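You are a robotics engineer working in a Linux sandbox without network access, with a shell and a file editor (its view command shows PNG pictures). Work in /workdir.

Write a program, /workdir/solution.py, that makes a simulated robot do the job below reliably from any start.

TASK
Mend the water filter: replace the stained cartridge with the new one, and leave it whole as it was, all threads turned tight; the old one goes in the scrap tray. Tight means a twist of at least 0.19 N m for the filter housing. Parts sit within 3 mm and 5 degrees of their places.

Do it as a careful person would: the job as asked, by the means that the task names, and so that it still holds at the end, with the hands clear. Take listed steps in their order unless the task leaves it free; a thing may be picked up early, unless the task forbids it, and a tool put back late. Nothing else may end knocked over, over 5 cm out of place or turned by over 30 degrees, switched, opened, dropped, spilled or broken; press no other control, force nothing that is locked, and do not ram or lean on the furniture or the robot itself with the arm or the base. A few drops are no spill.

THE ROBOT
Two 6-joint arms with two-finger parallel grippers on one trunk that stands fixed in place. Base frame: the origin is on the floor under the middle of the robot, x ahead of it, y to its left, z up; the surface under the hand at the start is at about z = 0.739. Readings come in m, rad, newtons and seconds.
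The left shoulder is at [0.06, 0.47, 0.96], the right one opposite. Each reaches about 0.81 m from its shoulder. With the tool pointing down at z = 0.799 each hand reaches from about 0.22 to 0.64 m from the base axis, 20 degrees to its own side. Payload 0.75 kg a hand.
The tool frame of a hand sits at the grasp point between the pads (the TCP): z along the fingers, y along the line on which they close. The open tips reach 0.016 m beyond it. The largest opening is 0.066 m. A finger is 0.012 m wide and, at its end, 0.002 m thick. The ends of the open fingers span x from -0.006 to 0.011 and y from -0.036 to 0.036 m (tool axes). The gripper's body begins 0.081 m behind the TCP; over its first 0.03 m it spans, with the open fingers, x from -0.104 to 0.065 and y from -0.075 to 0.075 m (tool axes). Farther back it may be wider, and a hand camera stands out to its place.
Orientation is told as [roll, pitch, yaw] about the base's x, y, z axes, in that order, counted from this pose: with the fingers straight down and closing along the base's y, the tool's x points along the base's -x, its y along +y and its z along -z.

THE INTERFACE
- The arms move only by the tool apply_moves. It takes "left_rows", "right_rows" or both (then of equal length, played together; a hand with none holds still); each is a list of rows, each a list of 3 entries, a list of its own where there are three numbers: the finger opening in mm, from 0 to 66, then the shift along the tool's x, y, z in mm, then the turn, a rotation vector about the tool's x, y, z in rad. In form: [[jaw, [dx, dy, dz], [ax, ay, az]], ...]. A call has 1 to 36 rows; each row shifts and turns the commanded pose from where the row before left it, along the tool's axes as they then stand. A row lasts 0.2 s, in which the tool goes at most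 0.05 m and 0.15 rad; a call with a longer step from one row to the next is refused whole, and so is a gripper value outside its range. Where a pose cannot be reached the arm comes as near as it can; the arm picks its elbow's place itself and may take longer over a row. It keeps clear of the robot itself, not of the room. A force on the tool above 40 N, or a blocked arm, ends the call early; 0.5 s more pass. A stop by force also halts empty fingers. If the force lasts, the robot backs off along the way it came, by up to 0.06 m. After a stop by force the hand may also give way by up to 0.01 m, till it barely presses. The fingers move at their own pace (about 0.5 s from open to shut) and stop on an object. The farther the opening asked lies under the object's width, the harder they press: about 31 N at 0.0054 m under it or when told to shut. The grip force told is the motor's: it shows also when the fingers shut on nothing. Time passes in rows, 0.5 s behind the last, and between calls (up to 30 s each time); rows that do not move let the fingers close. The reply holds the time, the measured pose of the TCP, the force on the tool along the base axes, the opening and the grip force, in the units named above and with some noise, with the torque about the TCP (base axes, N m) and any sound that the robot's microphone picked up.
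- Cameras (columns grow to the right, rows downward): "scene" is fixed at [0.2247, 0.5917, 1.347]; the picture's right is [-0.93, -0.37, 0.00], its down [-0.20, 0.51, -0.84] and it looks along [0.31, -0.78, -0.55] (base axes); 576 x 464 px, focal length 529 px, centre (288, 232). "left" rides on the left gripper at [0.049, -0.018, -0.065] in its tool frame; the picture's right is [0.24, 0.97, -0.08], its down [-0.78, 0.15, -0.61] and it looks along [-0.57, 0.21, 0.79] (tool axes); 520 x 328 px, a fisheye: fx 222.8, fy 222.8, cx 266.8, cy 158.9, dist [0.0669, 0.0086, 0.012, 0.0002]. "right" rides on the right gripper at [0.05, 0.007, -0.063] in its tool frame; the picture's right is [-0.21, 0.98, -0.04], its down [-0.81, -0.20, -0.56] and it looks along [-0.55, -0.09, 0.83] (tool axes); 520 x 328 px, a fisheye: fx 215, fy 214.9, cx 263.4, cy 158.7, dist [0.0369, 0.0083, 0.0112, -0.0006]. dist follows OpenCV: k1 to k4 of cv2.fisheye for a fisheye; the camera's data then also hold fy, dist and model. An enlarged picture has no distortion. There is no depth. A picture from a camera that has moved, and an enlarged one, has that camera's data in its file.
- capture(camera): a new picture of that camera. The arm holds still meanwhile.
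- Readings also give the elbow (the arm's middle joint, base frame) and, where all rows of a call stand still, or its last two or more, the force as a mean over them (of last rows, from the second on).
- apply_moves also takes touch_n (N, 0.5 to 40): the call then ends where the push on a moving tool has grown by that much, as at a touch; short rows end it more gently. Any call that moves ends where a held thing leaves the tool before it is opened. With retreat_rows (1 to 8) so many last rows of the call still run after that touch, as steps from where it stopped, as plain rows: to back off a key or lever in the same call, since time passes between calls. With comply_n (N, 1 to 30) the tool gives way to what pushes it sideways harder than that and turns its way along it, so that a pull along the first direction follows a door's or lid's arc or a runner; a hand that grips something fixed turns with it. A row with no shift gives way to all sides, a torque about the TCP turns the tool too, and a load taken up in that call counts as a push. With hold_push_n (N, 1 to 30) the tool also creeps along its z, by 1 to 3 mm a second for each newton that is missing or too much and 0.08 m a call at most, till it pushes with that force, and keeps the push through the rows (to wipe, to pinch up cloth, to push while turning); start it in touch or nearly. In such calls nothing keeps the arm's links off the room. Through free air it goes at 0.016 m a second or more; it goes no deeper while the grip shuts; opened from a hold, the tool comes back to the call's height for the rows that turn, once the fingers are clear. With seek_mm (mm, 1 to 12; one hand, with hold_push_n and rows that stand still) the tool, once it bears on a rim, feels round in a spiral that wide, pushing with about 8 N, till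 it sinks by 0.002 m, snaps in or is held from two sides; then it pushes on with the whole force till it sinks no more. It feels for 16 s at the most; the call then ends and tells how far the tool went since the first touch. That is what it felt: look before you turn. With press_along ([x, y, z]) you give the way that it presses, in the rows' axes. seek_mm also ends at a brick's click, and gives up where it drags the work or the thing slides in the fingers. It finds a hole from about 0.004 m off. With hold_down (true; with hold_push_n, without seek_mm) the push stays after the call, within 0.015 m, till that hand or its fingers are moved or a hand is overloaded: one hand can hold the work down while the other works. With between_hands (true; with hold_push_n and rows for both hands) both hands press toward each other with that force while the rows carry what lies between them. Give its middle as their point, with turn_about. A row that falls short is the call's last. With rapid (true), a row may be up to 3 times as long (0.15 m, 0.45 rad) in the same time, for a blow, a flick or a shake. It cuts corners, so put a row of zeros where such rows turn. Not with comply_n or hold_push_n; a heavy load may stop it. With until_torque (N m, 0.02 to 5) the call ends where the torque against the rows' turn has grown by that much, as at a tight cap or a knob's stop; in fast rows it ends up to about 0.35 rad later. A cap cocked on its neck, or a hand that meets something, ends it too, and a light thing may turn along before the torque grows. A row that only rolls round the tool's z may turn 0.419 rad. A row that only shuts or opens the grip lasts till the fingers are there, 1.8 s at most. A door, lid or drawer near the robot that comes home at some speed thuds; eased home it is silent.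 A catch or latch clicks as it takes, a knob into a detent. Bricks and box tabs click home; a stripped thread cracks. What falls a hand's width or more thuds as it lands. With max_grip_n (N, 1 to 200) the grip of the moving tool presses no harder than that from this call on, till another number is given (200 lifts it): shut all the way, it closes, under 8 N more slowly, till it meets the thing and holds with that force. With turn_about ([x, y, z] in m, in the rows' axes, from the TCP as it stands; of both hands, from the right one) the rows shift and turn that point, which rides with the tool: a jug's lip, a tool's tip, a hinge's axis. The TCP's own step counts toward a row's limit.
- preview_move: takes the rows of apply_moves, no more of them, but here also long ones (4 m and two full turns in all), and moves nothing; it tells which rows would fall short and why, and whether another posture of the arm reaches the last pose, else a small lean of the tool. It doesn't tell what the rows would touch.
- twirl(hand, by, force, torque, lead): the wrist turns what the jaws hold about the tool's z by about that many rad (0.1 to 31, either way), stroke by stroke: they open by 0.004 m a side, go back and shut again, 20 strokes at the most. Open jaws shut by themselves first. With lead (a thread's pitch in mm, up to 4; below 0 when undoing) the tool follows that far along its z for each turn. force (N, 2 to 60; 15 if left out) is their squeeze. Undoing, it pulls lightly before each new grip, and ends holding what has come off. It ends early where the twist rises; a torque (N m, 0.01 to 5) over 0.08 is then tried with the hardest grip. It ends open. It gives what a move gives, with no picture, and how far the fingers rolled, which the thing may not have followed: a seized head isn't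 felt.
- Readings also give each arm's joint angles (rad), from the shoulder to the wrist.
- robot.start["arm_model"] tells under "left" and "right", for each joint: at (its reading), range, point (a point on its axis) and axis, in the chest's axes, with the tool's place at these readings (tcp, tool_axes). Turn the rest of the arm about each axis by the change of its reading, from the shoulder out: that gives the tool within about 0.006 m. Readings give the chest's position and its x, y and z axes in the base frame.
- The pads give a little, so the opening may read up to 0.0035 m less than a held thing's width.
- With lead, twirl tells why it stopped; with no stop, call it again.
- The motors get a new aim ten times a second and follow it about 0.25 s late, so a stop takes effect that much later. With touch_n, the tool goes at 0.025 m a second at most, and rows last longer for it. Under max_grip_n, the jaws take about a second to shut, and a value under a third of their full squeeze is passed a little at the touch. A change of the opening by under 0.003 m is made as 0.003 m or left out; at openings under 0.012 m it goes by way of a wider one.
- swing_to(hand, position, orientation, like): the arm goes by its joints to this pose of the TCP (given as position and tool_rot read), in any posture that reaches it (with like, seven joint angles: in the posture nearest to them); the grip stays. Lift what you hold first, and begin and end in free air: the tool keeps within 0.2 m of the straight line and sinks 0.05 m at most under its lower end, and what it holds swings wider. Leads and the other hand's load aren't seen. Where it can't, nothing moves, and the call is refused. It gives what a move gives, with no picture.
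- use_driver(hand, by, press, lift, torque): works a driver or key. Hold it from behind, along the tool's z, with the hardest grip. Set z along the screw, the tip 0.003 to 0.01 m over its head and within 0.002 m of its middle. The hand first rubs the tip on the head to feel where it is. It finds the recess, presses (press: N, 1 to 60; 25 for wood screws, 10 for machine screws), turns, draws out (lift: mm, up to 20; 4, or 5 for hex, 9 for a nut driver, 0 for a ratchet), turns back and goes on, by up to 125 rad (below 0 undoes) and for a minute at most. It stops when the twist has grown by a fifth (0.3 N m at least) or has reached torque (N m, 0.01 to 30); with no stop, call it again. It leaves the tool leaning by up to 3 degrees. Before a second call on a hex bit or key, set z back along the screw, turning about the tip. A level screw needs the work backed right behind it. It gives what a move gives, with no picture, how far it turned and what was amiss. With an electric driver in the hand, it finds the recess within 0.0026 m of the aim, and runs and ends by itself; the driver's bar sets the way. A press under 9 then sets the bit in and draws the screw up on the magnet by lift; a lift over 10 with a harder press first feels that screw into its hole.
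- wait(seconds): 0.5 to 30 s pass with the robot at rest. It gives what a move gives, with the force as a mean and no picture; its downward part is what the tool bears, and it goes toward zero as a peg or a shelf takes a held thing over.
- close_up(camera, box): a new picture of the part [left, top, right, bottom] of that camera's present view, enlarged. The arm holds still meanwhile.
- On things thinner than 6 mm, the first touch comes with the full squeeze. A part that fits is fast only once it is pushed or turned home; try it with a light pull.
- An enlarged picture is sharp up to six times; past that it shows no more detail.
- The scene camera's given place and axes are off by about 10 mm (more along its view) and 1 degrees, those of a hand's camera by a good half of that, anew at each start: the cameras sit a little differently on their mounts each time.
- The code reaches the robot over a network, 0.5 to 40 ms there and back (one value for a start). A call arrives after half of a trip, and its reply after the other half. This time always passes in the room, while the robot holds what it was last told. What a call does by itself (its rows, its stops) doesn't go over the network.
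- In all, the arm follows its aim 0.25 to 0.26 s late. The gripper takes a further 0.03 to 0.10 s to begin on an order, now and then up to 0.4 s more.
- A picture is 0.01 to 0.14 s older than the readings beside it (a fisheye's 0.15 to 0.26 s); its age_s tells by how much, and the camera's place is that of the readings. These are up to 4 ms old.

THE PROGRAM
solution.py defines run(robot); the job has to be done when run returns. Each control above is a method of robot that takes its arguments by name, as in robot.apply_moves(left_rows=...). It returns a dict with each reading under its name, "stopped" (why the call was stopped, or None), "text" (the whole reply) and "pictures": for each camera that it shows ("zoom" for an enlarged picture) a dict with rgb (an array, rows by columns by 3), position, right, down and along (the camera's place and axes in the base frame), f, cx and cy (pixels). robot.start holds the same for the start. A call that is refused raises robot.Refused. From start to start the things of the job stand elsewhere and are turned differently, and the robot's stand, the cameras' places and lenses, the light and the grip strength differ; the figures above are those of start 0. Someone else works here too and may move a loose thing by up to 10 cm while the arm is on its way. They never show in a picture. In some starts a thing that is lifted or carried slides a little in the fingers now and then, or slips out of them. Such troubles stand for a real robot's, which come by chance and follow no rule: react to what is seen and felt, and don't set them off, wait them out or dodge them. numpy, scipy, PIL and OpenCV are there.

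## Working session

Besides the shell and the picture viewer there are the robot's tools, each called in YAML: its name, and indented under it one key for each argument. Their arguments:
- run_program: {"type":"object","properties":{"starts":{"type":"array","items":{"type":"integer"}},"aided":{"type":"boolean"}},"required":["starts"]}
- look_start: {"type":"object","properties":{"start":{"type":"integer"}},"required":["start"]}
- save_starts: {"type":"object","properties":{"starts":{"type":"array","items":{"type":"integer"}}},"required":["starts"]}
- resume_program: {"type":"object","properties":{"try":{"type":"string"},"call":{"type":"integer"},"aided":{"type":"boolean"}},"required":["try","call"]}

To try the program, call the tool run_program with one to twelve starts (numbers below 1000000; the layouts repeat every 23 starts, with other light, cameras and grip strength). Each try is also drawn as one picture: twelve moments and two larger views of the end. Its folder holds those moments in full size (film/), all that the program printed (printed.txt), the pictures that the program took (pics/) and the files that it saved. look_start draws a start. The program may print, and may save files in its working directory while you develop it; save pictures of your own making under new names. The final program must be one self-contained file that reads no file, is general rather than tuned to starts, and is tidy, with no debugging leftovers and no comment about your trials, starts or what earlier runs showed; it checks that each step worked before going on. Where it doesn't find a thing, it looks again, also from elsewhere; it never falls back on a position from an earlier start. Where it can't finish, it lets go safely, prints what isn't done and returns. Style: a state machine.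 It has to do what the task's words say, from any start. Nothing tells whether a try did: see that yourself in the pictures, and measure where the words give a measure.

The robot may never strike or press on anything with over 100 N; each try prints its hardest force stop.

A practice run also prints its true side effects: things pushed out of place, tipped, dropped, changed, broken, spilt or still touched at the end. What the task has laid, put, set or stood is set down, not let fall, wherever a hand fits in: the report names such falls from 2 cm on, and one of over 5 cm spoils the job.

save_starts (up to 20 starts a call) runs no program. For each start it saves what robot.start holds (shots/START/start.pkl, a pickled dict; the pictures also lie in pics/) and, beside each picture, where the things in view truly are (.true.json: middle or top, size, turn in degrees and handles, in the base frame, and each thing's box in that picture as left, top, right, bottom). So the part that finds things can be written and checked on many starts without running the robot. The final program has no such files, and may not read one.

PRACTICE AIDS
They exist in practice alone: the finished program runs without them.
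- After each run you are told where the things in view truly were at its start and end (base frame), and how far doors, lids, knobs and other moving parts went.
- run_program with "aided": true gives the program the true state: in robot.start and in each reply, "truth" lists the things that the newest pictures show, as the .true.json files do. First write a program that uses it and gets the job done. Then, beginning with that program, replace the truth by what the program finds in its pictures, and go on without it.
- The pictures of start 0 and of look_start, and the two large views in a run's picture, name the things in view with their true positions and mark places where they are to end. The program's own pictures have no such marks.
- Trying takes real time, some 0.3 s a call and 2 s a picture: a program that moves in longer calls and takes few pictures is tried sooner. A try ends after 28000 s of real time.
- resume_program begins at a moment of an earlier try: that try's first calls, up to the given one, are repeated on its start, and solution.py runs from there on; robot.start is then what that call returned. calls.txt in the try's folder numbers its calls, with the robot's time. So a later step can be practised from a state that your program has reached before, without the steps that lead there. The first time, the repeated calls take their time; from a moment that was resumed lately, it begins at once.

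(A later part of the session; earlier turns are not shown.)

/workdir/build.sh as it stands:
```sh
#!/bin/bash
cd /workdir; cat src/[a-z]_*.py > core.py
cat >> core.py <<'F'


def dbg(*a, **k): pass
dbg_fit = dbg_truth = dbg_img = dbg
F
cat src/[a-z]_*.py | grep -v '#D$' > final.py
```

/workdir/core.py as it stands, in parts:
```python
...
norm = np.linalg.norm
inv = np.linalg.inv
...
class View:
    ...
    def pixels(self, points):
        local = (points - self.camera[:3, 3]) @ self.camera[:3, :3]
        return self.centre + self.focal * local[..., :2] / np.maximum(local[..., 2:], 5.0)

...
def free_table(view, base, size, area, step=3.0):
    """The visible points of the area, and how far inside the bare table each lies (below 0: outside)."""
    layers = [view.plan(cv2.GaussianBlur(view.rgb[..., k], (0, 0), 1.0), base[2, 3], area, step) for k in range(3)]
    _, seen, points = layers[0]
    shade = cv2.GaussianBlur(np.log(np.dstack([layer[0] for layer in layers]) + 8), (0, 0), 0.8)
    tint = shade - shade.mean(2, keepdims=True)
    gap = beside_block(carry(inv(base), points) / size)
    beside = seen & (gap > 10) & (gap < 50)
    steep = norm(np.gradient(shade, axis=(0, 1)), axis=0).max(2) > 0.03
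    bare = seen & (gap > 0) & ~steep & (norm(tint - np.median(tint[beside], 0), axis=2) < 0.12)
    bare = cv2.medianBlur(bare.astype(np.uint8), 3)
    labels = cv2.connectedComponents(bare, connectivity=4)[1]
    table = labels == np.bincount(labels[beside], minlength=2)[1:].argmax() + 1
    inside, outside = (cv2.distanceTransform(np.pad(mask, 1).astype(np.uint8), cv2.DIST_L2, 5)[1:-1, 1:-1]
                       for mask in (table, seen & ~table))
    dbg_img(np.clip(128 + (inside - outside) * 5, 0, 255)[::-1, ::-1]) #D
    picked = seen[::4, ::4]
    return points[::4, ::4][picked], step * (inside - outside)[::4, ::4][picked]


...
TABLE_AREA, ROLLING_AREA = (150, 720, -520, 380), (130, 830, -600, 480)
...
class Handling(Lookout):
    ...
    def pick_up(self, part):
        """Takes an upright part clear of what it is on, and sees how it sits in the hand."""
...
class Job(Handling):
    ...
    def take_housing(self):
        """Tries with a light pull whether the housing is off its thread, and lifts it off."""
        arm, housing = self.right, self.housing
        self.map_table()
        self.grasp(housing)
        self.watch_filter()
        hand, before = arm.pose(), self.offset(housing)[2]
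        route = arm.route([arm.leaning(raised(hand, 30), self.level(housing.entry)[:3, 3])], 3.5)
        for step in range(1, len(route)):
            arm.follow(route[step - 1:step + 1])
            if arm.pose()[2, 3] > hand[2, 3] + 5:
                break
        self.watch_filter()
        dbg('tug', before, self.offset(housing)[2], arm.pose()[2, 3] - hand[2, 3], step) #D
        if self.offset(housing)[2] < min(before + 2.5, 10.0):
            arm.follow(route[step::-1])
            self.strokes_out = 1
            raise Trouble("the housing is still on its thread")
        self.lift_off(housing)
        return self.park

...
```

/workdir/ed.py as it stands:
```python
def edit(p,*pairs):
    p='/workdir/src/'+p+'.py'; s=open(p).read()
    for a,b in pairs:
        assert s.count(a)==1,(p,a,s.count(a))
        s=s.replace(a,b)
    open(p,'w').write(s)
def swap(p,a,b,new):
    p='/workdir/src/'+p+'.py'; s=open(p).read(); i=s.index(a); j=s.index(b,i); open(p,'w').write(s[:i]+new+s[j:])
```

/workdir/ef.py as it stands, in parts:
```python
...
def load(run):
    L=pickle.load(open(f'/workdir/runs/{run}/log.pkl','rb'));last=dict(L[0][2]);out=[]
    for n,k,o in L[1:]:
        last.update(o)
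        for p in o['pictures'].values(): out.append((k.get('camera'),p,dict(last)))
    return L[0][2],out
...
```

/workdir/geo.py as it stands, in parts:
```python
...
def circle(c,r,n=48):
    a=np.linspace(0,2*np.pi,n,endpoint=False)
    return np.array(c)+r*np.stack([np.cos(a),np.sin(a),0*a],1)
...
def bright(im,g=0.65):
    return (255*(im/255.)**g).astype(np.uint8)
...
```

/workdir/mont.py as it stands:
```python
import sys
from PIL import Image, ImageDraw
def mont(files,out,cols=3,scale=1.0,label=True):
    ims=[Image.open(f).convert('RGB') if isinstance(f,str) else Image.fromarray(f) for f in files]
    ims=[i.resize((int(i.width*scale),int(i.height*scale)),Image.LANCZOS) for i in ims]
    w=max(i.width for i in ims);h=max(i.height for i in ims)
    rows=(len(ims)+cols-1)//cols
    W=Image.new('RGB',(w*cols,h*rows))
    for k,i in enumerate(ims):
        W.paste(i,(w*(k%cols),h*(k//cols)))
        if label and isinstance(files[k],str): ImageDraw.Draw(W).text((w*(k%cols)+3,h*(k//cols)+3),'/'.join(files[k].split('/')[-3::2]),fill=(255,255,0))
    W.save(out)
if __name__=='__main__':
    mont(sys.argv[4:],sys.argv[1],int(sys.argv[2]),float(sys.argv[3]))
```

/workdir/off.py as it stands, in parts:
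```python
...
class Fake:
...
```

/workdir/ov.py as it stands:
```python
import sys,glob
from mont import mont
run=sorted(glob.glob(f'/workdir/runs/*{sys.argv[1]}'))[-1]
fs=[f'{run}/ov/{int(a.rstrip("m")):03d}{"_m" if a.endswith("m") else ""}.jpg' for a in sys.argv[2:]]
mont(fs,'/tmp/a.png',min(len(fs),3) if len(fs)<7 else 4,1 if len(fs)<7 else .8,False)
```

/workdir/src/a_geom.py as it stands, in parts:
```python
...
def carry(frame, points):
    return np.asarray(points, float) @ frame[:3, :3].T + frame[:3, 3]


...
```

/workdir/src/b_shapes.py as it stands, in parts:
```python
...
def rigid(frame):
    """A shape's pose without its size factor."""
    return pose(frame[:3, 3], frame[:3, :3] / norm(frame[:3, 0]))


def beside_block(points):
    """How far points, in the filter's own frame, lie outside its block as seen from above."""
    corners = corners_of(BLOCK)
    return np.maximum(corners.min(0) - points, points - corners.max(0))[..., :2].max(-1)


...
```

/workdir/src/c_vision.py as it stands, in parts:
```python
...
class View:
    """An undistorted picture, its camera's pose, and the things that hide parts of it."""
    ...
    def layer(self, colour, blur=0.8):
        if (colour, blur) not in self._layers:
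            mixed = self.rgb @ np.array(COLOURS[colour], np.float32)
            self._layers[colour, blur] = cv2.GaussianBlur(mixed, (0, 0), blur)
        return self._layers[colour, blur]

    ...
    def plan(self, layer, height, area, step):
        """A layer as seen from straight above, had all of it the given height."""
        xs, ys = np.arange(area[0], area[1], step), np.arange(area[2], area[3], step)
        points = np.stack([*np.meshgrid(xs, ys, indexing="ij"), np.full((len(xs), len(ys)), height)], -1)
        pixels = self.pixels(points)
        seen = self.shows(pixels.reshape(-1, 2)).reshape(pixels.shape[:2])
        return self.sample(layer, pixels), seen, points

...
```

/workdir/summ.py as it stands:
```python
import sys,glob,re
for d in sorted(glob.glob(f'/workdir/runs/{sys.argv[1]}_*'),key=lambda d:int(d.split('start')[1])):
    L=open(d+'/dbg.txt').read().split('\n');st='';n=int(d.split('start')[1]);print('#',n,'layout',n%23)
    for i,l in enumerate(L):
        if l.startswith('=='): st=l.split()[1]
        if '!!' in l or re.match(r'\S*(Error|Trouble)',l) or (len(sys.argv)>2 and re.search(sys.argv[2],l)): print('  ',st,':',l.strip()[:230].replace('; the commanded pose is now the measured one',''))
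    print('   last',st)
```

run_program:
  starts: [261,262,263,264,276,277,278,279,280,281,282,283]

```text
start 261: the program ran to its end; ended at 618 s after 483 calls; force stops 0; side effects: none; picture: runs/039_start261/film.png
truly, at the start (base frame, m): new cartridge middle [0.425, -0.164, 0.782], turned -61.0 degrees; filter housing middle [0.426, -0.069, 0.825], turned -107.0 degrees; stained cartridge middle [0.426, -0.069, 0.814], turned -107.0 degrees; scrap top [0.539, 0.22, 0.734], turned -95.0 degrees; water filter middle [0.451, -0.017, 0.822], turned -107.0 degrees; scrap tray middle [0.539, 0.22, 0.748], turned -95.0 degrees
truly, at the end (base frame, m): new cartridge middle [0.426, -0.069, 0.814], turned -54.0 degrees; filter housing middle [0.426, -0.069, 0.825], turned -173.0 degrees; stained cartridge middle [0.538, 0.218, 0.754], turned -5.0 degrees; scrap top [0.539, 0.22, 0.734], turned -95.0 degrees; scrap tray middle [0.539, 0.22, 0.748], turned -95.0 degrees; water filter middle [0.451, -0.017, 0.822], turned -107.0 degrees; top nut middle [0.425, 0.493, 0.74], turned -91.0 degrees
take_housing: the right arm was stopped: stopped in row 6 (right hand): the held thing left the tool; the commanded pose is now the measured one
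The housing is tightened with 0.36 N m.
The filter is mended and the stained cartridge is in the scrap tray.

start 262: the program ran to its end; ended at 732 s after 534 calls; force stops 0; side effects: none; picture: runs/039_start262/film.png
truly, at the start (base frame, m): new cartridge middle [0.44, -0.335, 0.794], turned 145.0 degrees; filter housing middle [0.447, -0.127, 0.839], turned -110.0 degrees; stained cartridge middle [0.447, -0.127, 0.827], turned -110.0 degrees; scrap top [0.628, 0.116, 0.744], turned -100.0 degrees; water filter middle [0.475, -0.074, 0.836], turned -110.0 degrees; scrap tray middle [0.628, 0.116, 0.757], turned -100.0 degrees
truly, at the end (base frame, m): new cartridge middle [0.447, -0.127, 0.827], turned 1.0 degrees; filter housing middle [0.448, -0.127, 0.839], turned 115.0 degrees; stained cartridge middle [0.619, 0.118, 0.764], turned -9.0 degrees; scrap top [0.621, 0.12, 0.744], turned -100.0 degrees; water filter middle [0.476, -0.074, 0.836], turned -110.0 degrees; top nut middle [0.543, 0.373, 0.749], turned -124.0 degrees; thrust collar middle [0.48, 0.457, 0.745], turned -79.0 degrees
fit_new: the right arm was stopped: stopped in row 7 (right hand): the held thing left the tool; the commanded pose is now the measured one
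park: the right arm was stopped: stopped in row 9 (right hand): the held thing left the tool; the commanded pose is now the measured one
The housing is tightened with 0.36 N m.
The filter is mended and the stained cartridge is in the scrap tray.

start 263: the program ran to its end; ended at 731 s after 537 calls; force stops 0; side effects: none; picture: runs/039_start263/film.png
truly, at the start (base frame, m): new cartridge middle [0.284, -0.213, 0.808], turned 32.0 degrees; centring cap middle [0.431, -0.064, 0.907], turned -99.0 degrees; filter housing middle [0.431, -0.064, 0.858], turned -99.0 degrees; stained cartridge middle [0.431, -0.064, 0.845], turned -99.0 degrees; scrap top [0.56, 0.241, 0.753], turned -102.0 degrees; water filter middle [0.45, -0.001, 0.854], turned -99.0 degrees
truly, at the end (base frame, m): new cartridge middle [0.431, -0.064, 0.845], turned 30.0 degrees; centring cap middle [0.43, -0.064, 0.907], turned -99.0 degrees; filter housing middle [0.431, -0.064, 0.858], turned -120.0 degrees; stained cartridge middle [0.559, 0.241, 0.775], turned -11.0 degrees; scrap top [0.56, 0.241, 0.753], turned -102.0 degrees; water filter middle [0.45, -0.001, 0.854], turned -99.0 degrees; scrap tray middle [0.56, 0.241, 0.766], turned -102.0 degrees; thrust collar middle [0.402, 0.515, 0.755], turned -44.0 degrees; top nut middle [0.46, 0.528, 0.759], turned -44.0 degrees
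fit_cap: the centring cap is not seen where it was
fit_cap: the centring cap is not seen where it was
The housing is tightened with 0.41 N m.
The filter is mended and the stained cartridge is in the scrap tray.

start 264: the program ran to its end; ended at 651 s after 518 calls; force stops 0; side effects: none; picture: runs/039_start264/film.png
truly, at the start (base frame, m): new cartridge middle [0.482, -0.308, 0.79], turned 85.0 degrees; filter housing middle [0.434, -0.108, 0.836], turned -100.0 degrees; stained cartridge middle [0.434, -0.108, 0.824], turned -100.0 degrees; scrap top [0.529, 0.176, 0.74], turned -83.0 degrees; water filter middle [0.452, -0.049, 0.833], turned -100.0 degrees; scrap tray middle [0.529, 0.176, 0.753], turned -83.0 degrees
truly, at the end (base frame, m): new cartridge middle [0.434, -0.108, 0.824], turned 108.0 degrees; filter housing middle [0.434, -0.108, 0.836], turned -2.0 degrees; stained cartridge middle [0.519, 0.175, 0.76], turned 7.0 degrees; scrap top [0.529, 0.176, 0.74], turned -83.0 degrees; water filter middle [0.452, -0.05, 0.833], turned -100.0 degrees; scrap tray middle [0.529, 0.176, 0.753], turned -83.0 degrees; top nut middle [0.468, 0.424, 0.746], turned -122.0 degrees; thrust collar middle [0.462, 0.515, 0.742], turned -46.0 degrees
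The housing is tightened with 0.42 N m.
The filter is mended and the stained cartridge is in the scrap tray.

start 276: the program ran to its end; ended at 519 s after 379 calls; force stops 0; side effects: wf housing on the floor; picture: runs/039_start276/film.png
truly, at the start (base frame, m): new cartridge middle [0.537, -0.31, 0.793], turned -6.0 degrees; centring cap middle [0.458, -0.142, 0.882], turned -104.0 degrees; filter housing middle [0.458, -0.142, 0.838], turned -104.0 degrees; stained cartridge middle [0.458, -0.142, 0.826], turned -104.0 degrees; scrap top [0.566, 0.132, 0.743], turned -92.0 degrees; water filter middle [0.481, -0.087, 0.835], turned -104.0 degrees; scrap tray middle [0.566, 0.132, 0.757], turned -92.0 degrees
truly, at the end (base frame, m): new cartridge middle [0.458, -0.14, 0.826], turned 8.0 degrees; centring cap middle [0.459, -0.137, 0.883], turned -108.0 degrees; filter housing middle [-0.429, -0.321, 0.029], turned -96.0 degrees; stained cartridge middle [0.562, 0.133, 0.763], turned -1.0 degrees; scrap top [0.566, 0.132, 0.743], turned -92.0 degrees; water filter middle [0.48, -0.087, 0.835], turned -104.0 degrees; top nut middle [0.442, 0.422, 0.749], turned -125.0 degrees; scrap tray middle [0.566, 0.132, 0.757], turned -92.0 degrees; thrust collar middle [0.505, 0.472, 0.745], turned -133.0 degrees; ring burr middle [0.433, 0.535, 0.75], turned -41.0 degrees
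fit_new: the right arm was stopped: stopped in row 4 (right hand): the held thing left the tool; the commanded pose is now the measured one
fit_housing: the right arm was stopped: stopped in row 14 (right hand): the held thing left the tool; the commanded pose is now the measured one
Not done: the filter is not closed tight over the new cartridge.
The stained cartridge is in the tray.
The new cartridge is on the filter.
The centring cap is on the filter.
The housing is not found or out of reach.

start 277: the program ran to its end; ended at 643 s after 484 calls; force stops 0; side effects: none; picture: runs/039_start277/film.png
truly, at the start (base frame, m): new cartridge middle [0.459, -0.201, 0.796], turned -101.0 degrees; filter housing middle [0.463, -0.073, 0.842], turned -92.0 degrees; stained cartridge middle [0.463, -0.073, 0.83], turned -92.0 degrees; scrap top [0.447, 0.217, 0.746], turned -90.0 degrees; water filter middle [0.474, -0.012, 0.839], turned -92.0 degrees; scrap tray middle [0.447, 0.217, 0.76], turned -90.0 degrees; sample bag middle [0.568, -0.51, 0.827]; leaflet middle [0.735, -0.042, 0.864], turned -95.0 degrees
truly, at the end (base frame, m): new cartridge middle [0.466, -0.073, 0.83], turned -90.0 degrees; filter housing middle [0.466, -0.073, 0.842], turned 94.0 degrees; stained cartridge middle [0.434, 0.21, 0.766], turned 0.0 degrees; scrap top [0.447, 0.217, 0.746], turned -90.0 degrees; scrap tray middle [0.447, 0.217, 0.76], turned -90.0 degrees; top nut middle [0.439, 0.468, 0.751], turned -78.0 degrees; water filter middle [0.475, -0.013, 0.839], turned -91.0 degrees; thrust collar middle [0.45, 0.539, 0.747], turned -39.0 degrees
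The housing is tightened with 0.37 N m.
The filter is mended and the stained cartridge is in the scrap tray.

start 278: the program ran to its end; ended at 654 s after 481 calls; force stops 0; side effects: none; picture: runs/039_start278/film.png
truly, at the start (base frame, m): new cartridge middle [0.56, -0.259, 0.79], turned -85.0 degrees; filter housing middle [0.45, -0.116, 0.835], turned -67.0 degrees; stained cartridge middle [0.45, -0.116, 0.823], turned -67.0 degrees; scrap top [0.432, 0.159, 0.741], turned -95.0 degrees; water filter middle [0.434, -0.058, 0.832], turned -67.0 degrees; scrap tray middle [0.432, 0.159, 0.755], turned -95.0 degrees; leaflet middle [0.747, -0.154, 0.872], turned -87.0 degrees; sample bag middle [0.561, -0.531, 0.816]
truly, at the end (base frame, m): new cartridge middle [0.45, -0.116, 0.823], turned -64.0 degrees; filter housing middle [0.45, -0.116, 0.835], turned 92.0 degrees; stained cartridge middle [0.424, 0.161, 0.76], turned -4.0 degrees; scrap top [0.432, 0.159, 0.741], turned -95.0 degrees; top nut middle [0.378, 0.392, 0.746], turned -107.0 degrees; scrap tray middle [0.432, 0.159, 0.755], turned -95.0 degrees; water filter middle [0.434, -0.058, 0.832], turned -67.0 degrees; crank grip middle [0.428, 0.457, 0.756], turned -120.0 degrees; thrust collar middle [0.354, 0.514, 0.742], turned -145.0 degrees
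fit_cap: the right arm was stopped: stopped in row 5 (right hand): the held thing left the tool; the commanded pose is now the measured one
The housing is tightened with 0.37 N m.
The filter is mended and the stained cartridge is in the scrap tray.

start 279: the program ran to its end; ended at 1626 s after 1567 calls; force stops 0; side effects: none; picture: runs/039_start279/film.png
truly, at the start (base frame, m): new cartridge middle [0.281, -0.221, 0.786], turned -78.0 degrees; centring cap middle [0.371, -0.132, 0.876], turned -92.0 degrees; filter housing middle [0.371, -0.132, 0.831], turned -92.0 degrees; stained cartridge middle [0.371, -0.132, 0.819], turned -92.0 degrees; scrap top [0.489, 0.16, 0.737], turned -81.0 degrees; water filter middle [0.381, -0.073, 0.828], turned -92.0 degrees; scrap tray middle [0.489, 0.16, 0.751], turned -81.0 degrees; leaflet middle [0.613, -0.211, 0.858], turned -88.0 degrees
truly, at the end (base frame, m): new cartridge middle [0.281, -0.221, 0.786], turned -78.0 degrees; centring cap middle [0.373, -0.129, 0.879], turned -107.0 degrees; filter housing middle [0.442, -0.271, 0.798], turned 106.0 degrees; stained cartridge middle [0.37, -0.133, 0.819], turned -96.0 degrees; scrap top [0.489, 0.16, 0.737], turned -81.0 degrees; water filter middle [0.381, -0.074, 0.828], turned -93.0 degrees; scrap tray middle [0.489, 0.16, 0.751], turned -81.0 degrees; top nut middle [0.456, 0.4, 0.741], turned -82.0 degrees; leaflet middle [0.613, -0.211, 0.858], turned -88.0 degrees; thrust collar middle [0.378, 0.448, 0.738], turned -84.0 degrees; sample bag middle [0.481, -0.574, 0.821]
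park: no free place is seen on the table
park: no free place is seen on the table
park: no free place is seen on the table
park: no free place is seen on the table
park: no free place is seen on the table
park: no free place is seen on the table
park: no free place is seen on the table
park: no free place is seen on the table
park: no free place is seen on the table
park: no free place is seen on the table
park: no free place is seen on the table
park: no free place is seen on the table
park: no free place is seen on the table
park: no free place is seen on the table
park: no free place is seen on the table
park: no free place is seen on the table
park: no free place is seen on the table
park: no free place is seen on the table
Not done: the filter is not closed tight over the new cartridge.
Not done: the stained cartridge is not in the scrap tray.
The stained cartridge is on the filter.
The new cartridge is standing on the table.
The centring cap is out of sight.
The housing is standing on the table.

start 280: the program ran to its end; ended at 586 s after 442 calls; force stops 0; side effects: none; picture: runs/039_start280/film.png
truly, at the start (base frame, m): new cartridge middle [0.551, -0.317, 0.797], turned -87.0 degrees; filter housing middle [0.43, -0.136, 0.847], turned -104.0 degrees; stained cartridge middle [0.43, -0.136, 0.833], turned -104.0 degrees; scrap top [0.546, 0.155, 0.742], turned -92.0 degrees; water filter middle [0.455, -0.074, 0.843], turned -104.0 degrees; scrap tray middle [0.546, 0.155, 0.756], turned -92.0 degrees
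truly, at the end (base frame, m): new cartridge middle [0.431, -0.136, 0.833], turned -62.0 degrees; filter housing middle [0.431, -0.136, 0.847], turned 168.0 degrees; stained cartridge middle [0.539, 0.152, 0.764], turned -2.0 degrees; scrap top [0.546, 0.155, 0.742], turned -92.0 degrees; water filter middle [0.455, -0.075, 0.843], turned -104.0 degrees; scrap tray middle [0.546, 0.155, 0.756], turned -92.0 degrees; thrust collar middle [0.475, 0.477, 0.743], turned -125.0 degrees
The housing is tightened with 0.38 N m.
The filter is mended and the stained cartridge is in the scrap tray.

start 281: the program ran to its end; ended at 567 s after 434 calls; force stops 0; side effects: none; picture: runs/039_start281/film.png
truly, at the start (base frame, m): new cartridge middle [0.459, -0.221, 0.79], turned 56.0 degrees; centring cap middle [0.382, -0.095, 0.888], turned -102.0 degrees; filter housing middle [0.382, -0.095, 0.839], turned -102.0 degrees; stained cartridge middle [0.382, -0.095, 0.826], turned -102.0 degrees; scrap top [0.443, 0.188, 0.735], turned -79.0 degrees; water filter middle [0.405, -0.033, 0.835], turned -102.0 degrees; scrap tray middle [0.443, 0.188, 0.748], turned -79.0 degrees; leaflet middle [0.666, 0.066, 0.866], turned -93.0 degrees
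truly, at the end (base frame, m): new cartridge middle [0.383, -0.094, 0.826], turned 73.0 degrees; centring cap middle [0.382, -0.094, 0.888], turned -102.0 degrees; filter housing middle [0.383, -0.094, 0.839], turned 82.0 degrees; stained cartridge middle [0.437, 0.185, 0.757], turned 11.0 degrees; scrap top [0.443, 0.188, 0.735], turned -79.0 degrees; scrap tray middle [0.443, 0.188, 0.748], turned -79.0 degrees; water filter middle [0.405, -0.033, 0.835], turned -102.0 degrees; top nut middle [0.324, 0.479, 0.741], turned -67.0 degrees; sample bag middle [0.568, -0.5, 0.818]; thrust collar middle [0.321, 0.538, 0.737], turned -76.0 degrees
The housing is tightened with 0.38 N m.
The filter is mended and the stained cartridge is in the scrap tray.

start 282: the program ran to its end; ended at 775 s after 549 calls; force stops 0; side effects: none; picture: runs/039_start282/film.png
truly, at the start (base frame, m): new cartridge middle [0.42, -0.335, 0.789], turned -47.0 degrees; filter housing middle [0.458, -0.097, 0.834], turned -90.0 degrees; stained cartridge middle [0.458, -0.097, 0.822], turned -90.0 degrees; scrap top [0.62, 0.22, 0.74], turned -95.0 degrees; water filter middle [0.466, -0.038, 0.831], turned -90.0 degrees; scrap tray middle [0.62, 0.22, 0.753], turned -95.0 degrees; leaflet middle [0.7, -0.127, 0.863], turned -76.0 degrees
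truly, at the end (base frame, m): new cartridge middle [0.458, -0.097, 0.822], turned -83.0 degrees; filter housing middle [0.458, -0.097, 0.834], turned 162.0 degrees; stained cartridge middle [0.611, 0.216, 0.759], turned -6.0 degrees; scrap top [0.62, 0.22, 0.74], turned -95.0 degrees; water filter middle [0.466, -0.038, 0.831], turned -90.0 degrees; crank grip middle [0.526, 0.47, 0.755], turned -114.0 degrees
fit_new: the right arm was stopped: stopped in row 8 (right hand): the held thing left the tool; the commanded pose is now the measured one
park: the right arm was stopped: stopped in row 5 (right hand): the held thing left the tool; the commanded pose is now the measured one
The housing is tightened with 0.37 N m.
The filter is mended and the stained cartridge is in the scrap tray.

start 283: the program ran to its end; ended at 605 s after 462 calls; force stops 0; side effects: none; picture: runs/039_start283/film.png
truly, at the start (base frame, m): new cartridge middle [0.457, -0.209, 0.792], turned 117.0 degrees; filter housing middle [0.414, -0.119, 0.836], turned -86.0 degrees; stained cartridge middle [0.414, -0.119, 0.824], turned -86.0 degrees; scrap top [0.497, 0.196, 0.744], turned -82.0 degrees; water filter middle [0.417, -0.06, 0.833], turned -86.0 degrees; scrap tray middle [0.497, 0.196, 0.758], turned -82.0 degrees; leaflet middle [0.717, 0.037, 0.882], turned -83.0 degrees; top nut middle [0.438, 0.416, 0.749], turned -59.0 degrees
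truly, at the end (base frame, m): new cartridge middle [0.414, -0.119, 0.824], turned 128.0 degrees; filter housing middle [0.414, -0.119, 0.836], turned -164.0 degrees; stained cartridge middle [0.5, 0.194, 0.763], turned 8.0 degrees; scrap top [0.497, 0.196, 0.744], turned -82.0 degrees; water filter middle [0.417, -0.06, 0.833], turned -86.0 degrees; scrap tray middle [0.497, 0.196, 0.758], turned -82.0 degrees; top nut middle [0.438, 0.416, 0.749], turned -59.0 degrees; thrust collar middle [0.413, 0.509, 0.745], turned -60.0 degrees; crank grip middle [0.489, 0.497, 0.758], turned -96.0 degrees
The housing is tightened with 0.37 N m.
The filter is mended and the stained cartridge is in the scrap tray.
```

```bash
cd /workdir && python summ.py 039 'dropped|found' | grep -v "torque grew\|no free\|^   last\|!! call" | cut -c1-170 | head -60; ls runs/039_start279/ov | grep _m | head -4; grep "^spot" runs/039_start279/dbg.txt; python ov.py 039_start279 $(ls runs/039_start279/ov | grep _m | head -3 | sed 's/_m.jpg//') $(ls runs/039_start279/ov | grep _m | head -3 | sed 's/_m.jpg/m/')
```

```text
# 261 layout 8
   take_housing : Trouble the right arm was stopped: stopped in row 6 (right hand): the held thing left the tool
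   recover : dropped housing foot [ -1.26   2.27 129.62]
   search : found housing on the filter (array([425.17, -70.42, 826.33]), array([-0., -0.,  1.]))
# 262 layout 9
   fit_new : Trouble the right arm was stopped: stopped in row 7 (right hand): the held thing left the tool
   recover : dropped new cartridge foot [ -14.9  -197.73  170.65]
   search : found new cartridge fallen over (array([ 527.75, -319.81,  759.12]), array([0.96, 0.29, 0.01]))
   park : Trouble the right arm was stopped: stopped in row 9 (right hand): the held thing left the tool
   recover : dropped new cartridge foot [  19.77 -194.97  222.96]
   search : found new cartridge fallen over (array([ 531.03, -315.25,  758.9 ]), array([ 0.96,  0.28, -0.  ]))
# 263 layout 10
   fit_cap : Trouble the centring cap is not seen where it was
   search : found centring cap standing on the table (array([ 487.8 , -255.61,  764.6 ]), array([0., 0., 1.]))
   fit_cap : Trouble the centring cap is not seen where it was
   search : found centring cap standing on the table (array([ 487.44, -256.23,  764.36]), array([0., 0., 1.]))
# 264 layout 11
# 276 layout 0
   fit_new : Trouble the right arm was stopped: stopped in row 4 (right hand): the held thing left the tool
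   recover : dropped new cartridge foot [  65.41 -151.41   78.43]
   search : found new cartridge standing on the table (array([ 530.19, -311.72,  786.08]), array([0., 0., 1.]))
   fit_housing : Trouble the right arm was stopped: stopped in row 14 (right hand): the held thing left the tool
   recover : dropped housing foot [   0.89 -135.97  183.49]
   search : found housing not found or out of reach (array([ 453.81, -278.97,  981.66]), array([-0.01, -0.  ,  1.  ]))
# 277 layout 1
# 278 layout 2
   fit_cap : Trouble the right arm was stopped: stopped in row 5 (right hand): the held thing left the tool
   recover : dropped centring cap foot [ -44.55 -234.05  138.46]
   search : found centring cap standing on the table (array([ 405.78, -355.57,  747.69]), array([0., 0., 1.]))
# 279 layout 3
   search : found housing on the filter (array([ 367.84, -124.11,  842.95]), array([0., 0., 1.]))
   search : found housing on the filter (array([ 364.82, -128.26,  834.21]), array([-0.,  0.,  1.]))
   search : found housing on the filter (array([ 363.41, -128.83,  834.17]), array([0., 0., 1.]))
   search : found housing on the filter (array([ 363.51, -128.93,  834.07]), array([0., 0., 1.]))
   search : found housing on the filter (array([ 366.68, -125.1 ,  843.23]), array([-0.,  0.,  1.]))
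   search : found housing on the filter (array([ 368.53, -123.21,  843.38]), array([0., 0., 1.]))
   search : found housing on the filter (array([ 365.13, -125.57,  843.91]), array([ 0., -0.,  1.]))
   search : found housing on the filter (array([ 365.67, -124.05,  843.47]), array([0., 0., 1.]))
   search : found housing on the filter (array([ 366.23, -123.56,  843.56]), array([0., 0., 1.]))
   search : found housing on the filter (array([ 367.38, -123.4 ,  843.24]), array([0., 0., 1.]))
   search : found housing on the filter (array([ 365.64, -124.  ,  843.61]), array([0., 0., 1.]))
   search : found housing on the filter (array([ 368.35, -124.32,  843.42]), array([-0.,  0.,  1.]))
   search : found housing on the filter (array([ 368.6 , -124.69,  843.68]), array([0., 0., 1.]))
   search : found centring cap on the filter (array([ 368.1 , -125.1 ,  871.52]), array([0., 0., 1.]))
   search : found centring cap on the filter (array([ 366.86, -125.26,  871.61]), array([0., 0., 1.]))
   search : found centring cap on the filter (array([ 368.92, -122.97,  871.28]), array([0., 0., 1.]))
# 280 layout 4
# 281 layout 5
# 282 layout 6
   fit_new : Trouble the right arm was stopped: stopped in row 8 (right hand): the held thing left the tool
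   recover : dropped new cartridge foot [ -35.03 -202.55  169.36]
   search : found new cartridge fallen over (array([ 353.83, -362.81,  753.17]), array([-0.8, -0.6, -0. ]))
   search : found new cartridge fallen over (array([349.08, -27.44, 750.06]), array([0.26, 0.96, 0.  ]))
   park : Trouble the right arm was stopped: stopped in row 5 (right hand): the held thing left the tool
   recover : dropped new cartridge foot [-132.95   13.38  176.36]
   search : found new cartridge fallen over (array([358.17, -44.89, 750.02]), array([0.22, 0.98, 0.  ]))
# 283 layout 7
006_m.jpg
024_m.jpg
040_m.jpg
053_m.jpg
spot housing [ 438.   -268.    730.57]
```

View /tmp/a.png

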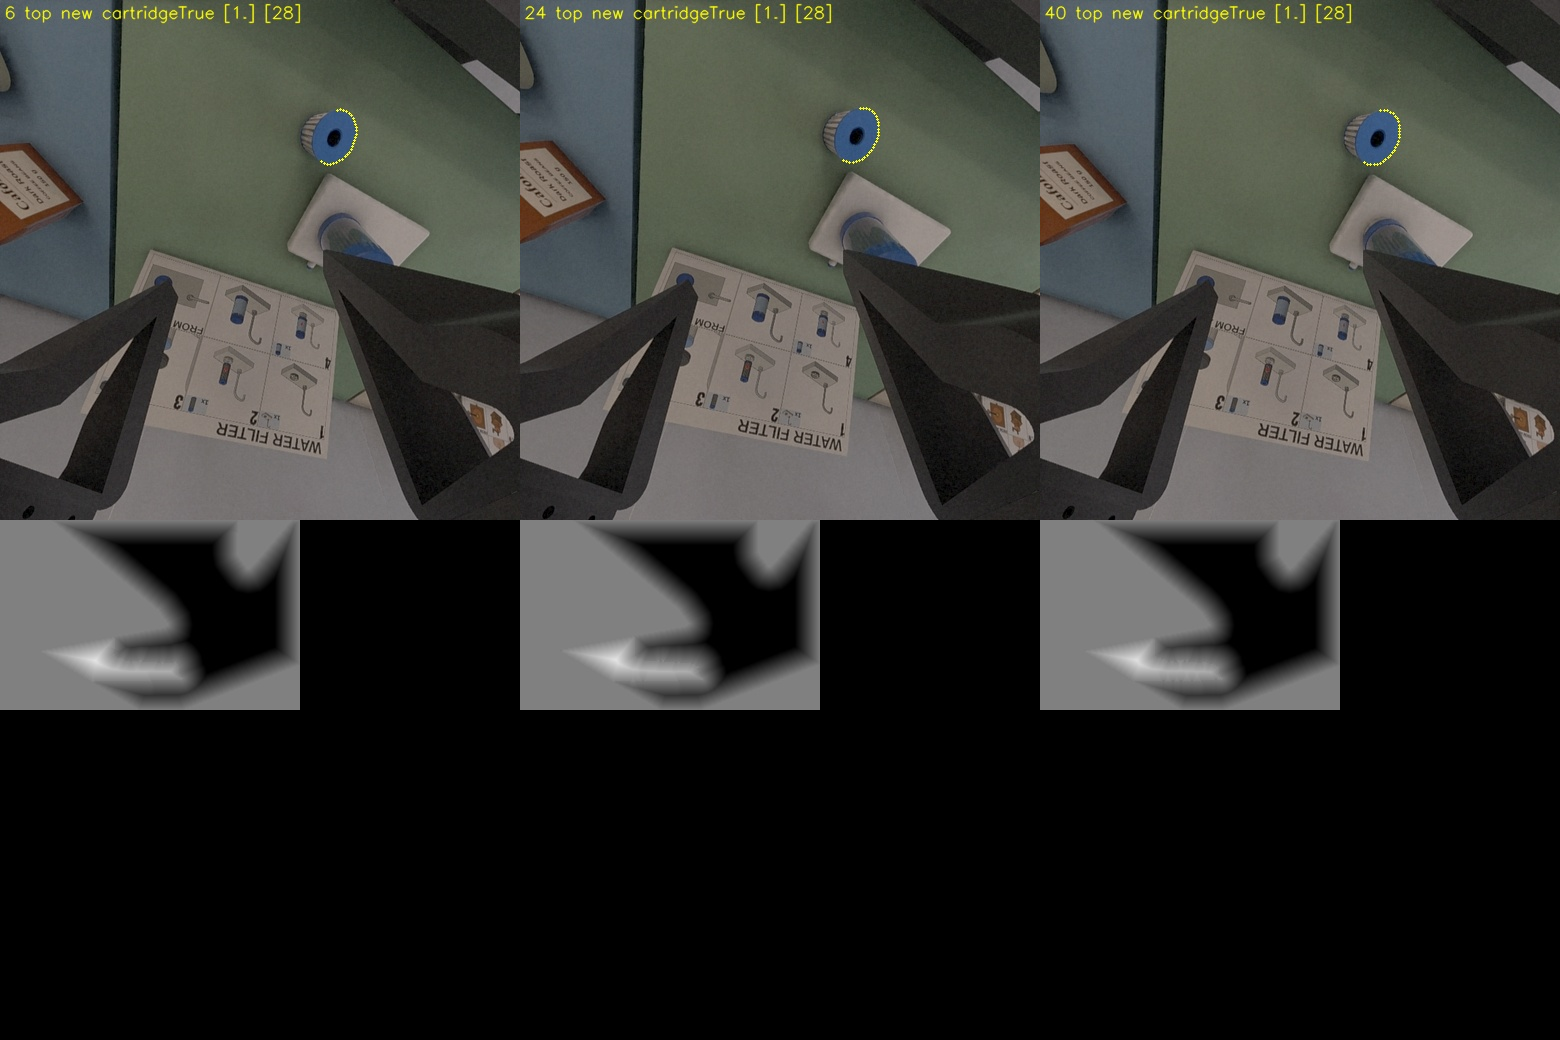

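```bash
cd /workdir && cat > t6.py <<'E'
from off import *
import os
S=[]
for d in sorted(glob.glob('runs/0[23]*')):
    ms=sorted(glob.glob(d+'/ov/*_m.jpg'))
    if not ms or not os.path.exists(d+'/fits.pkl'): continue
    fits=pickle.load(open(d+'/fits.pkl','rb'))
    F=None
    for m in [ms[0]]+ms[2:3]:
        n=int(m[-9:-6]); f=[f for f in fits if f[0]==n]
        b=[f for f in fits if f[1]=='filter']
        if not f or not b: continue
        F=F or Fake(d[5:])
        b=min(b,key=lambda f:abs(f[0]-n-1))[3]
        pic=dict(F.pics[n][2]['pictures']['zoom'])
        S.append((d[5:],n,pic,f[0][4],f[0][5],rigid(b),norm(b[:3,0])))
print(len(S)); pickle.dump(S,open('maps.pkl','wb'))
E
python t6.py; cat > t7.py <<'E'
from off import *
S=pickle.load(open('maps.pkl','rb'))
s=[s for s in S if s[0].endswith('279')][0]
view=View(s[2],s[3]);view.covers=s[4];base,size=s[5:];area=TABLE_AREA;step=3.
layers = [view.plan(cv2.GaussianBlur(view.rgb[..., k], (0, 0), 1.0), base[2, 3], area, step) for k in range(3)]
_, seen, points = layers[0]
raw=np.dstack([layer[0] for layer in layers])
shade = cv2.GaussianBlur(np.log(raw + 8), (0, 0), 0.8)
tint = shade - shade.mean(2, keepdims=True)
gap = beside_block(carry(inv(base), points) / size)
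beside = seen & (gap > 10) & (gap < 50)
g = norm(np.gradient(shade, axis=(0, 1)), axis=0).max(2)
td=norm(tint - np.median(tint[beside], 0), axis=2)
print(np.median(tint[beside],0))
ims=[raw[...,::-1]*2]+[np.dstack([np.clip(x*128,0,255),np.clip(x*128,0,255),(x>1)*255])*seen[...,None] for x in (g/.03,td/.12)]
cv2.imwrite('/tmp/a.png',cv2.resize(np.hstack([i[::-1,::-1] for i in ims]),None,fx=1.7,fy=1.7))
E
python t7.py
```

```text
254
[ 0.01  0.12 -0.13][ WARN:0@0.776] global loadsave.cpp:1063 imwrite_ Unsupported depth image for selected encoder is fallbacked to CV_8U.
```

View /tmp/a.png

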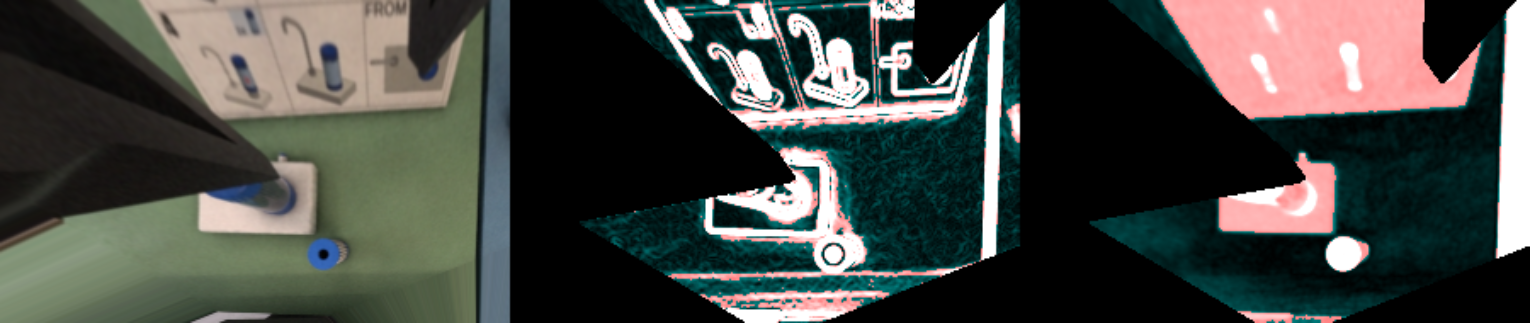

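```bash
cd /workdir && cp core.py core_old.py && python - <<'E'
from ed import *
edit('c_vision',('''    table = labels == np.bincount(labels[beside], minlength=2)[1:].argmax() + 1
''','''    table = (labels > 0) & (np.bincount(labels[beside], minlength=labels.max() + 1)[labels] > 25)
'''),('max(2) > 0.03','max(2) > 0.04'))
edit('h_job',('''        arm, housing = self.right, self.housing
        self.pick_up(housing)
        self.closing''','''        housing = self.housing
        self.pick_up(housing)
        self.closing'''))
E
./build.sh; cat > t8.py <<'E'
from off import *
import core_old
S=pickle.load(open('maps.pkl','rb'));R=[]
for s in S:
    view=View(s[2],s[3]);view.covers=s[4];base,size=s[5:]
    g0,r0=core_old.free_table(view,base,size,TABLE_AREA); g,r=free_table(view,base,size,TABLE_AREA)
    R.append((s[0],s[1],(r0>36).sum(),(r>36).sum(),view,g,r0,r))
print('least new',sorted([(x[3],x[2],x[0][9:],x[1]) for x in R])[:12])
print('least old',sorted([(x[2],x[3],x[0][9:],x[1]) for x in R])[:12])
R.sort(key=lambda x:x[2]-x[3]); ims=[]
for x in R[:9]+sorted(R,key=lambda x:x[3])[:3]:
    im=bright(x[4].rgb).copy()
    for p,a,b in zip(x[4].pixels(x[5]),x[6],x[7]):
        if b>0: cv2.circle(im,tuple(p.astype(int)),3 if b>36 else 1,(255,255,0) if a>(36 if b>36 else 0) else (255,0,0),-1)
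    cv2.putText(im,f'{x[0]} {x[2]} {x[3]}',(5,500),0,.8,(255,0,255),2); ims.append(cv2.resize(im,None,fx=.7,fy=.7,interpolation=cv2.INTER_AREA))
cv2.imwrite('/tmp/a.png',np.vstack([np.hstack(ims[k:k+4]) for k in (0,4,8)])[...,::-1])
E
python t8.py | sed 's/np.int64//g'
```

```text
least new [((259), (222), '95', 31), ((266), (234), '241', 36), ((270), (155), '187', 34), ((270), (155), '210', 42), ((272), (19), '279', 40), ((273), (246), '282', 34), ((276), (21), '279', 6), ((285), (204), '258', 38), ((287), (241), '126', 35), ((294), (166), '118', 35), ((294), (174), '141', 35), ((296), (159), '118', 36)]
least old [((19), (272), '279', 40), ((21), (276), '279', 6), ((155), (270), '187', 34), ((155), (270), '210', 42), ((159), (296), '118', 36), ((160), (299), '118', 36), ((166), (294), '118', 35), ((174), (294), '141', 35), ((183), (310), '166', 38), ((185), (296), '166', 36), ((197), (342), '233', 37), ((198), (307), '97', 33)]
```

View /tmp/a.png

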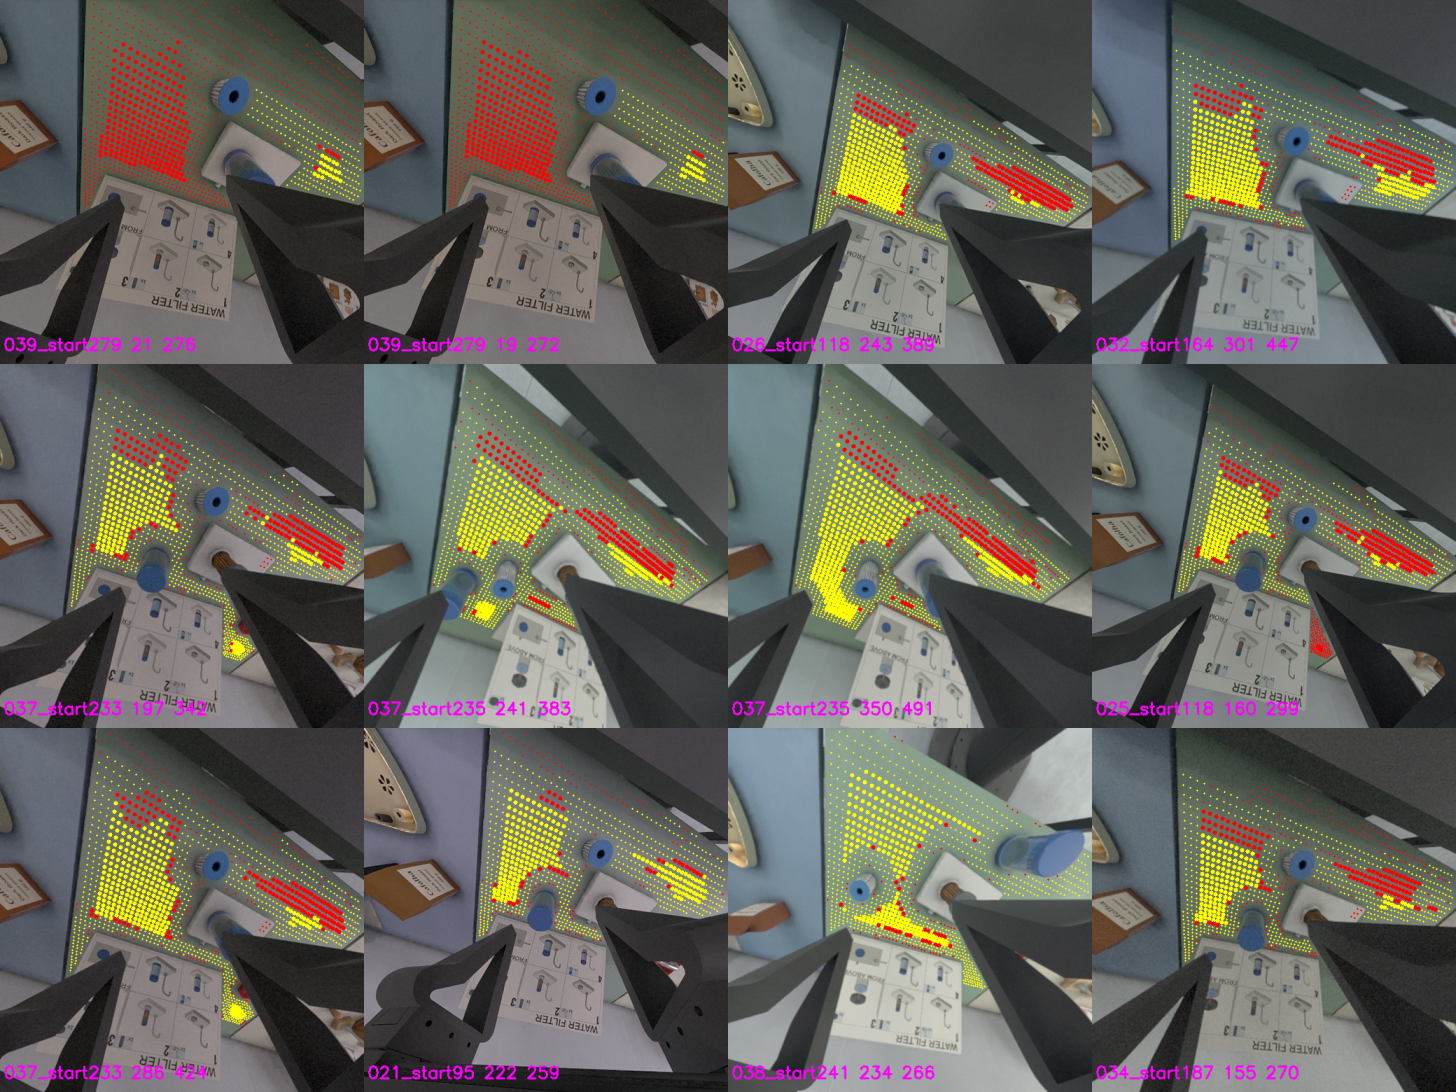

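```bash
cd /workdir && grep -h "^spot" runs/0[23]*/dbg.txt | sed 's/.*\[ *//' | awk '{print int($1)}' | sort -n | uniq -c | head -8 | tr '\n' ' '; echo; grep -n "dbg\|out(" inject.py | head -5; for d in runs/0*; do [ -f $d/dbg.txt ] && ! grep -qi "inject" $d/dbg.txt && grep -q "^dropped" $d/dbg.txt && echo "${d:5} $(awk '/^==/{if($2!="recover")s=$2} /^dropped/{printf "%s:%s; ",s,$0} /^found.*not found/{printf "LOST; "}' $d/dbg.txt | sed 's/dropped //g; s/cartridge //g; s/centring //g; s/foot//g; s/\.[0-9]*//g; s/  */ /g')"; done | cut -c1-190 | head -50
```

```text
      2 294      23 306      35 318      27 330      18 342      17 354      18 366       7 378 
9:        core.dbg('INJECT',name,nth,dist,tilt)
017_start70 hand_over:stained [ 0 -2 74]; 
018_start55 take_housing:housing [-1 -1 65]; take_housing:housing [-34 27 41]; unscrew:housing [-32 31 43]; 
018_start77 hand_over:stained [-1 1 75]; 
018_start79 take_housing:housing [ 1 -1 133]; 
022_start123 park:housing [ -67 -214 38]; take_fallen:housing [-80 -66 61]; 
023_start123 park:cap [ 120 -198 163 ]; 
023_start126 fit_new:new [ 43 -176 78]; 
035_start208 park:cap [ 111 -256 7]; 
038_start240 fit_housing:housing [ -57 -236 152]; 
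038_start257 park:cap [-105 -135 51]; 
039_start261 take_housing:housing [ -1 2 129]; 
039_start262 fit_new:new [ -14 -197 170]; park:new [ 19 -194 222]; 
039_start276 fit_new:new [ 65 -151 78]; fit_housing:housing [ 0 -135 183]; LOST; 
039_start278 fit_cap:cap [ -44 -234 138]; 
039_start282 fit_new:new [ -35 -202 169]; park:new [-132 13 176]; 
```

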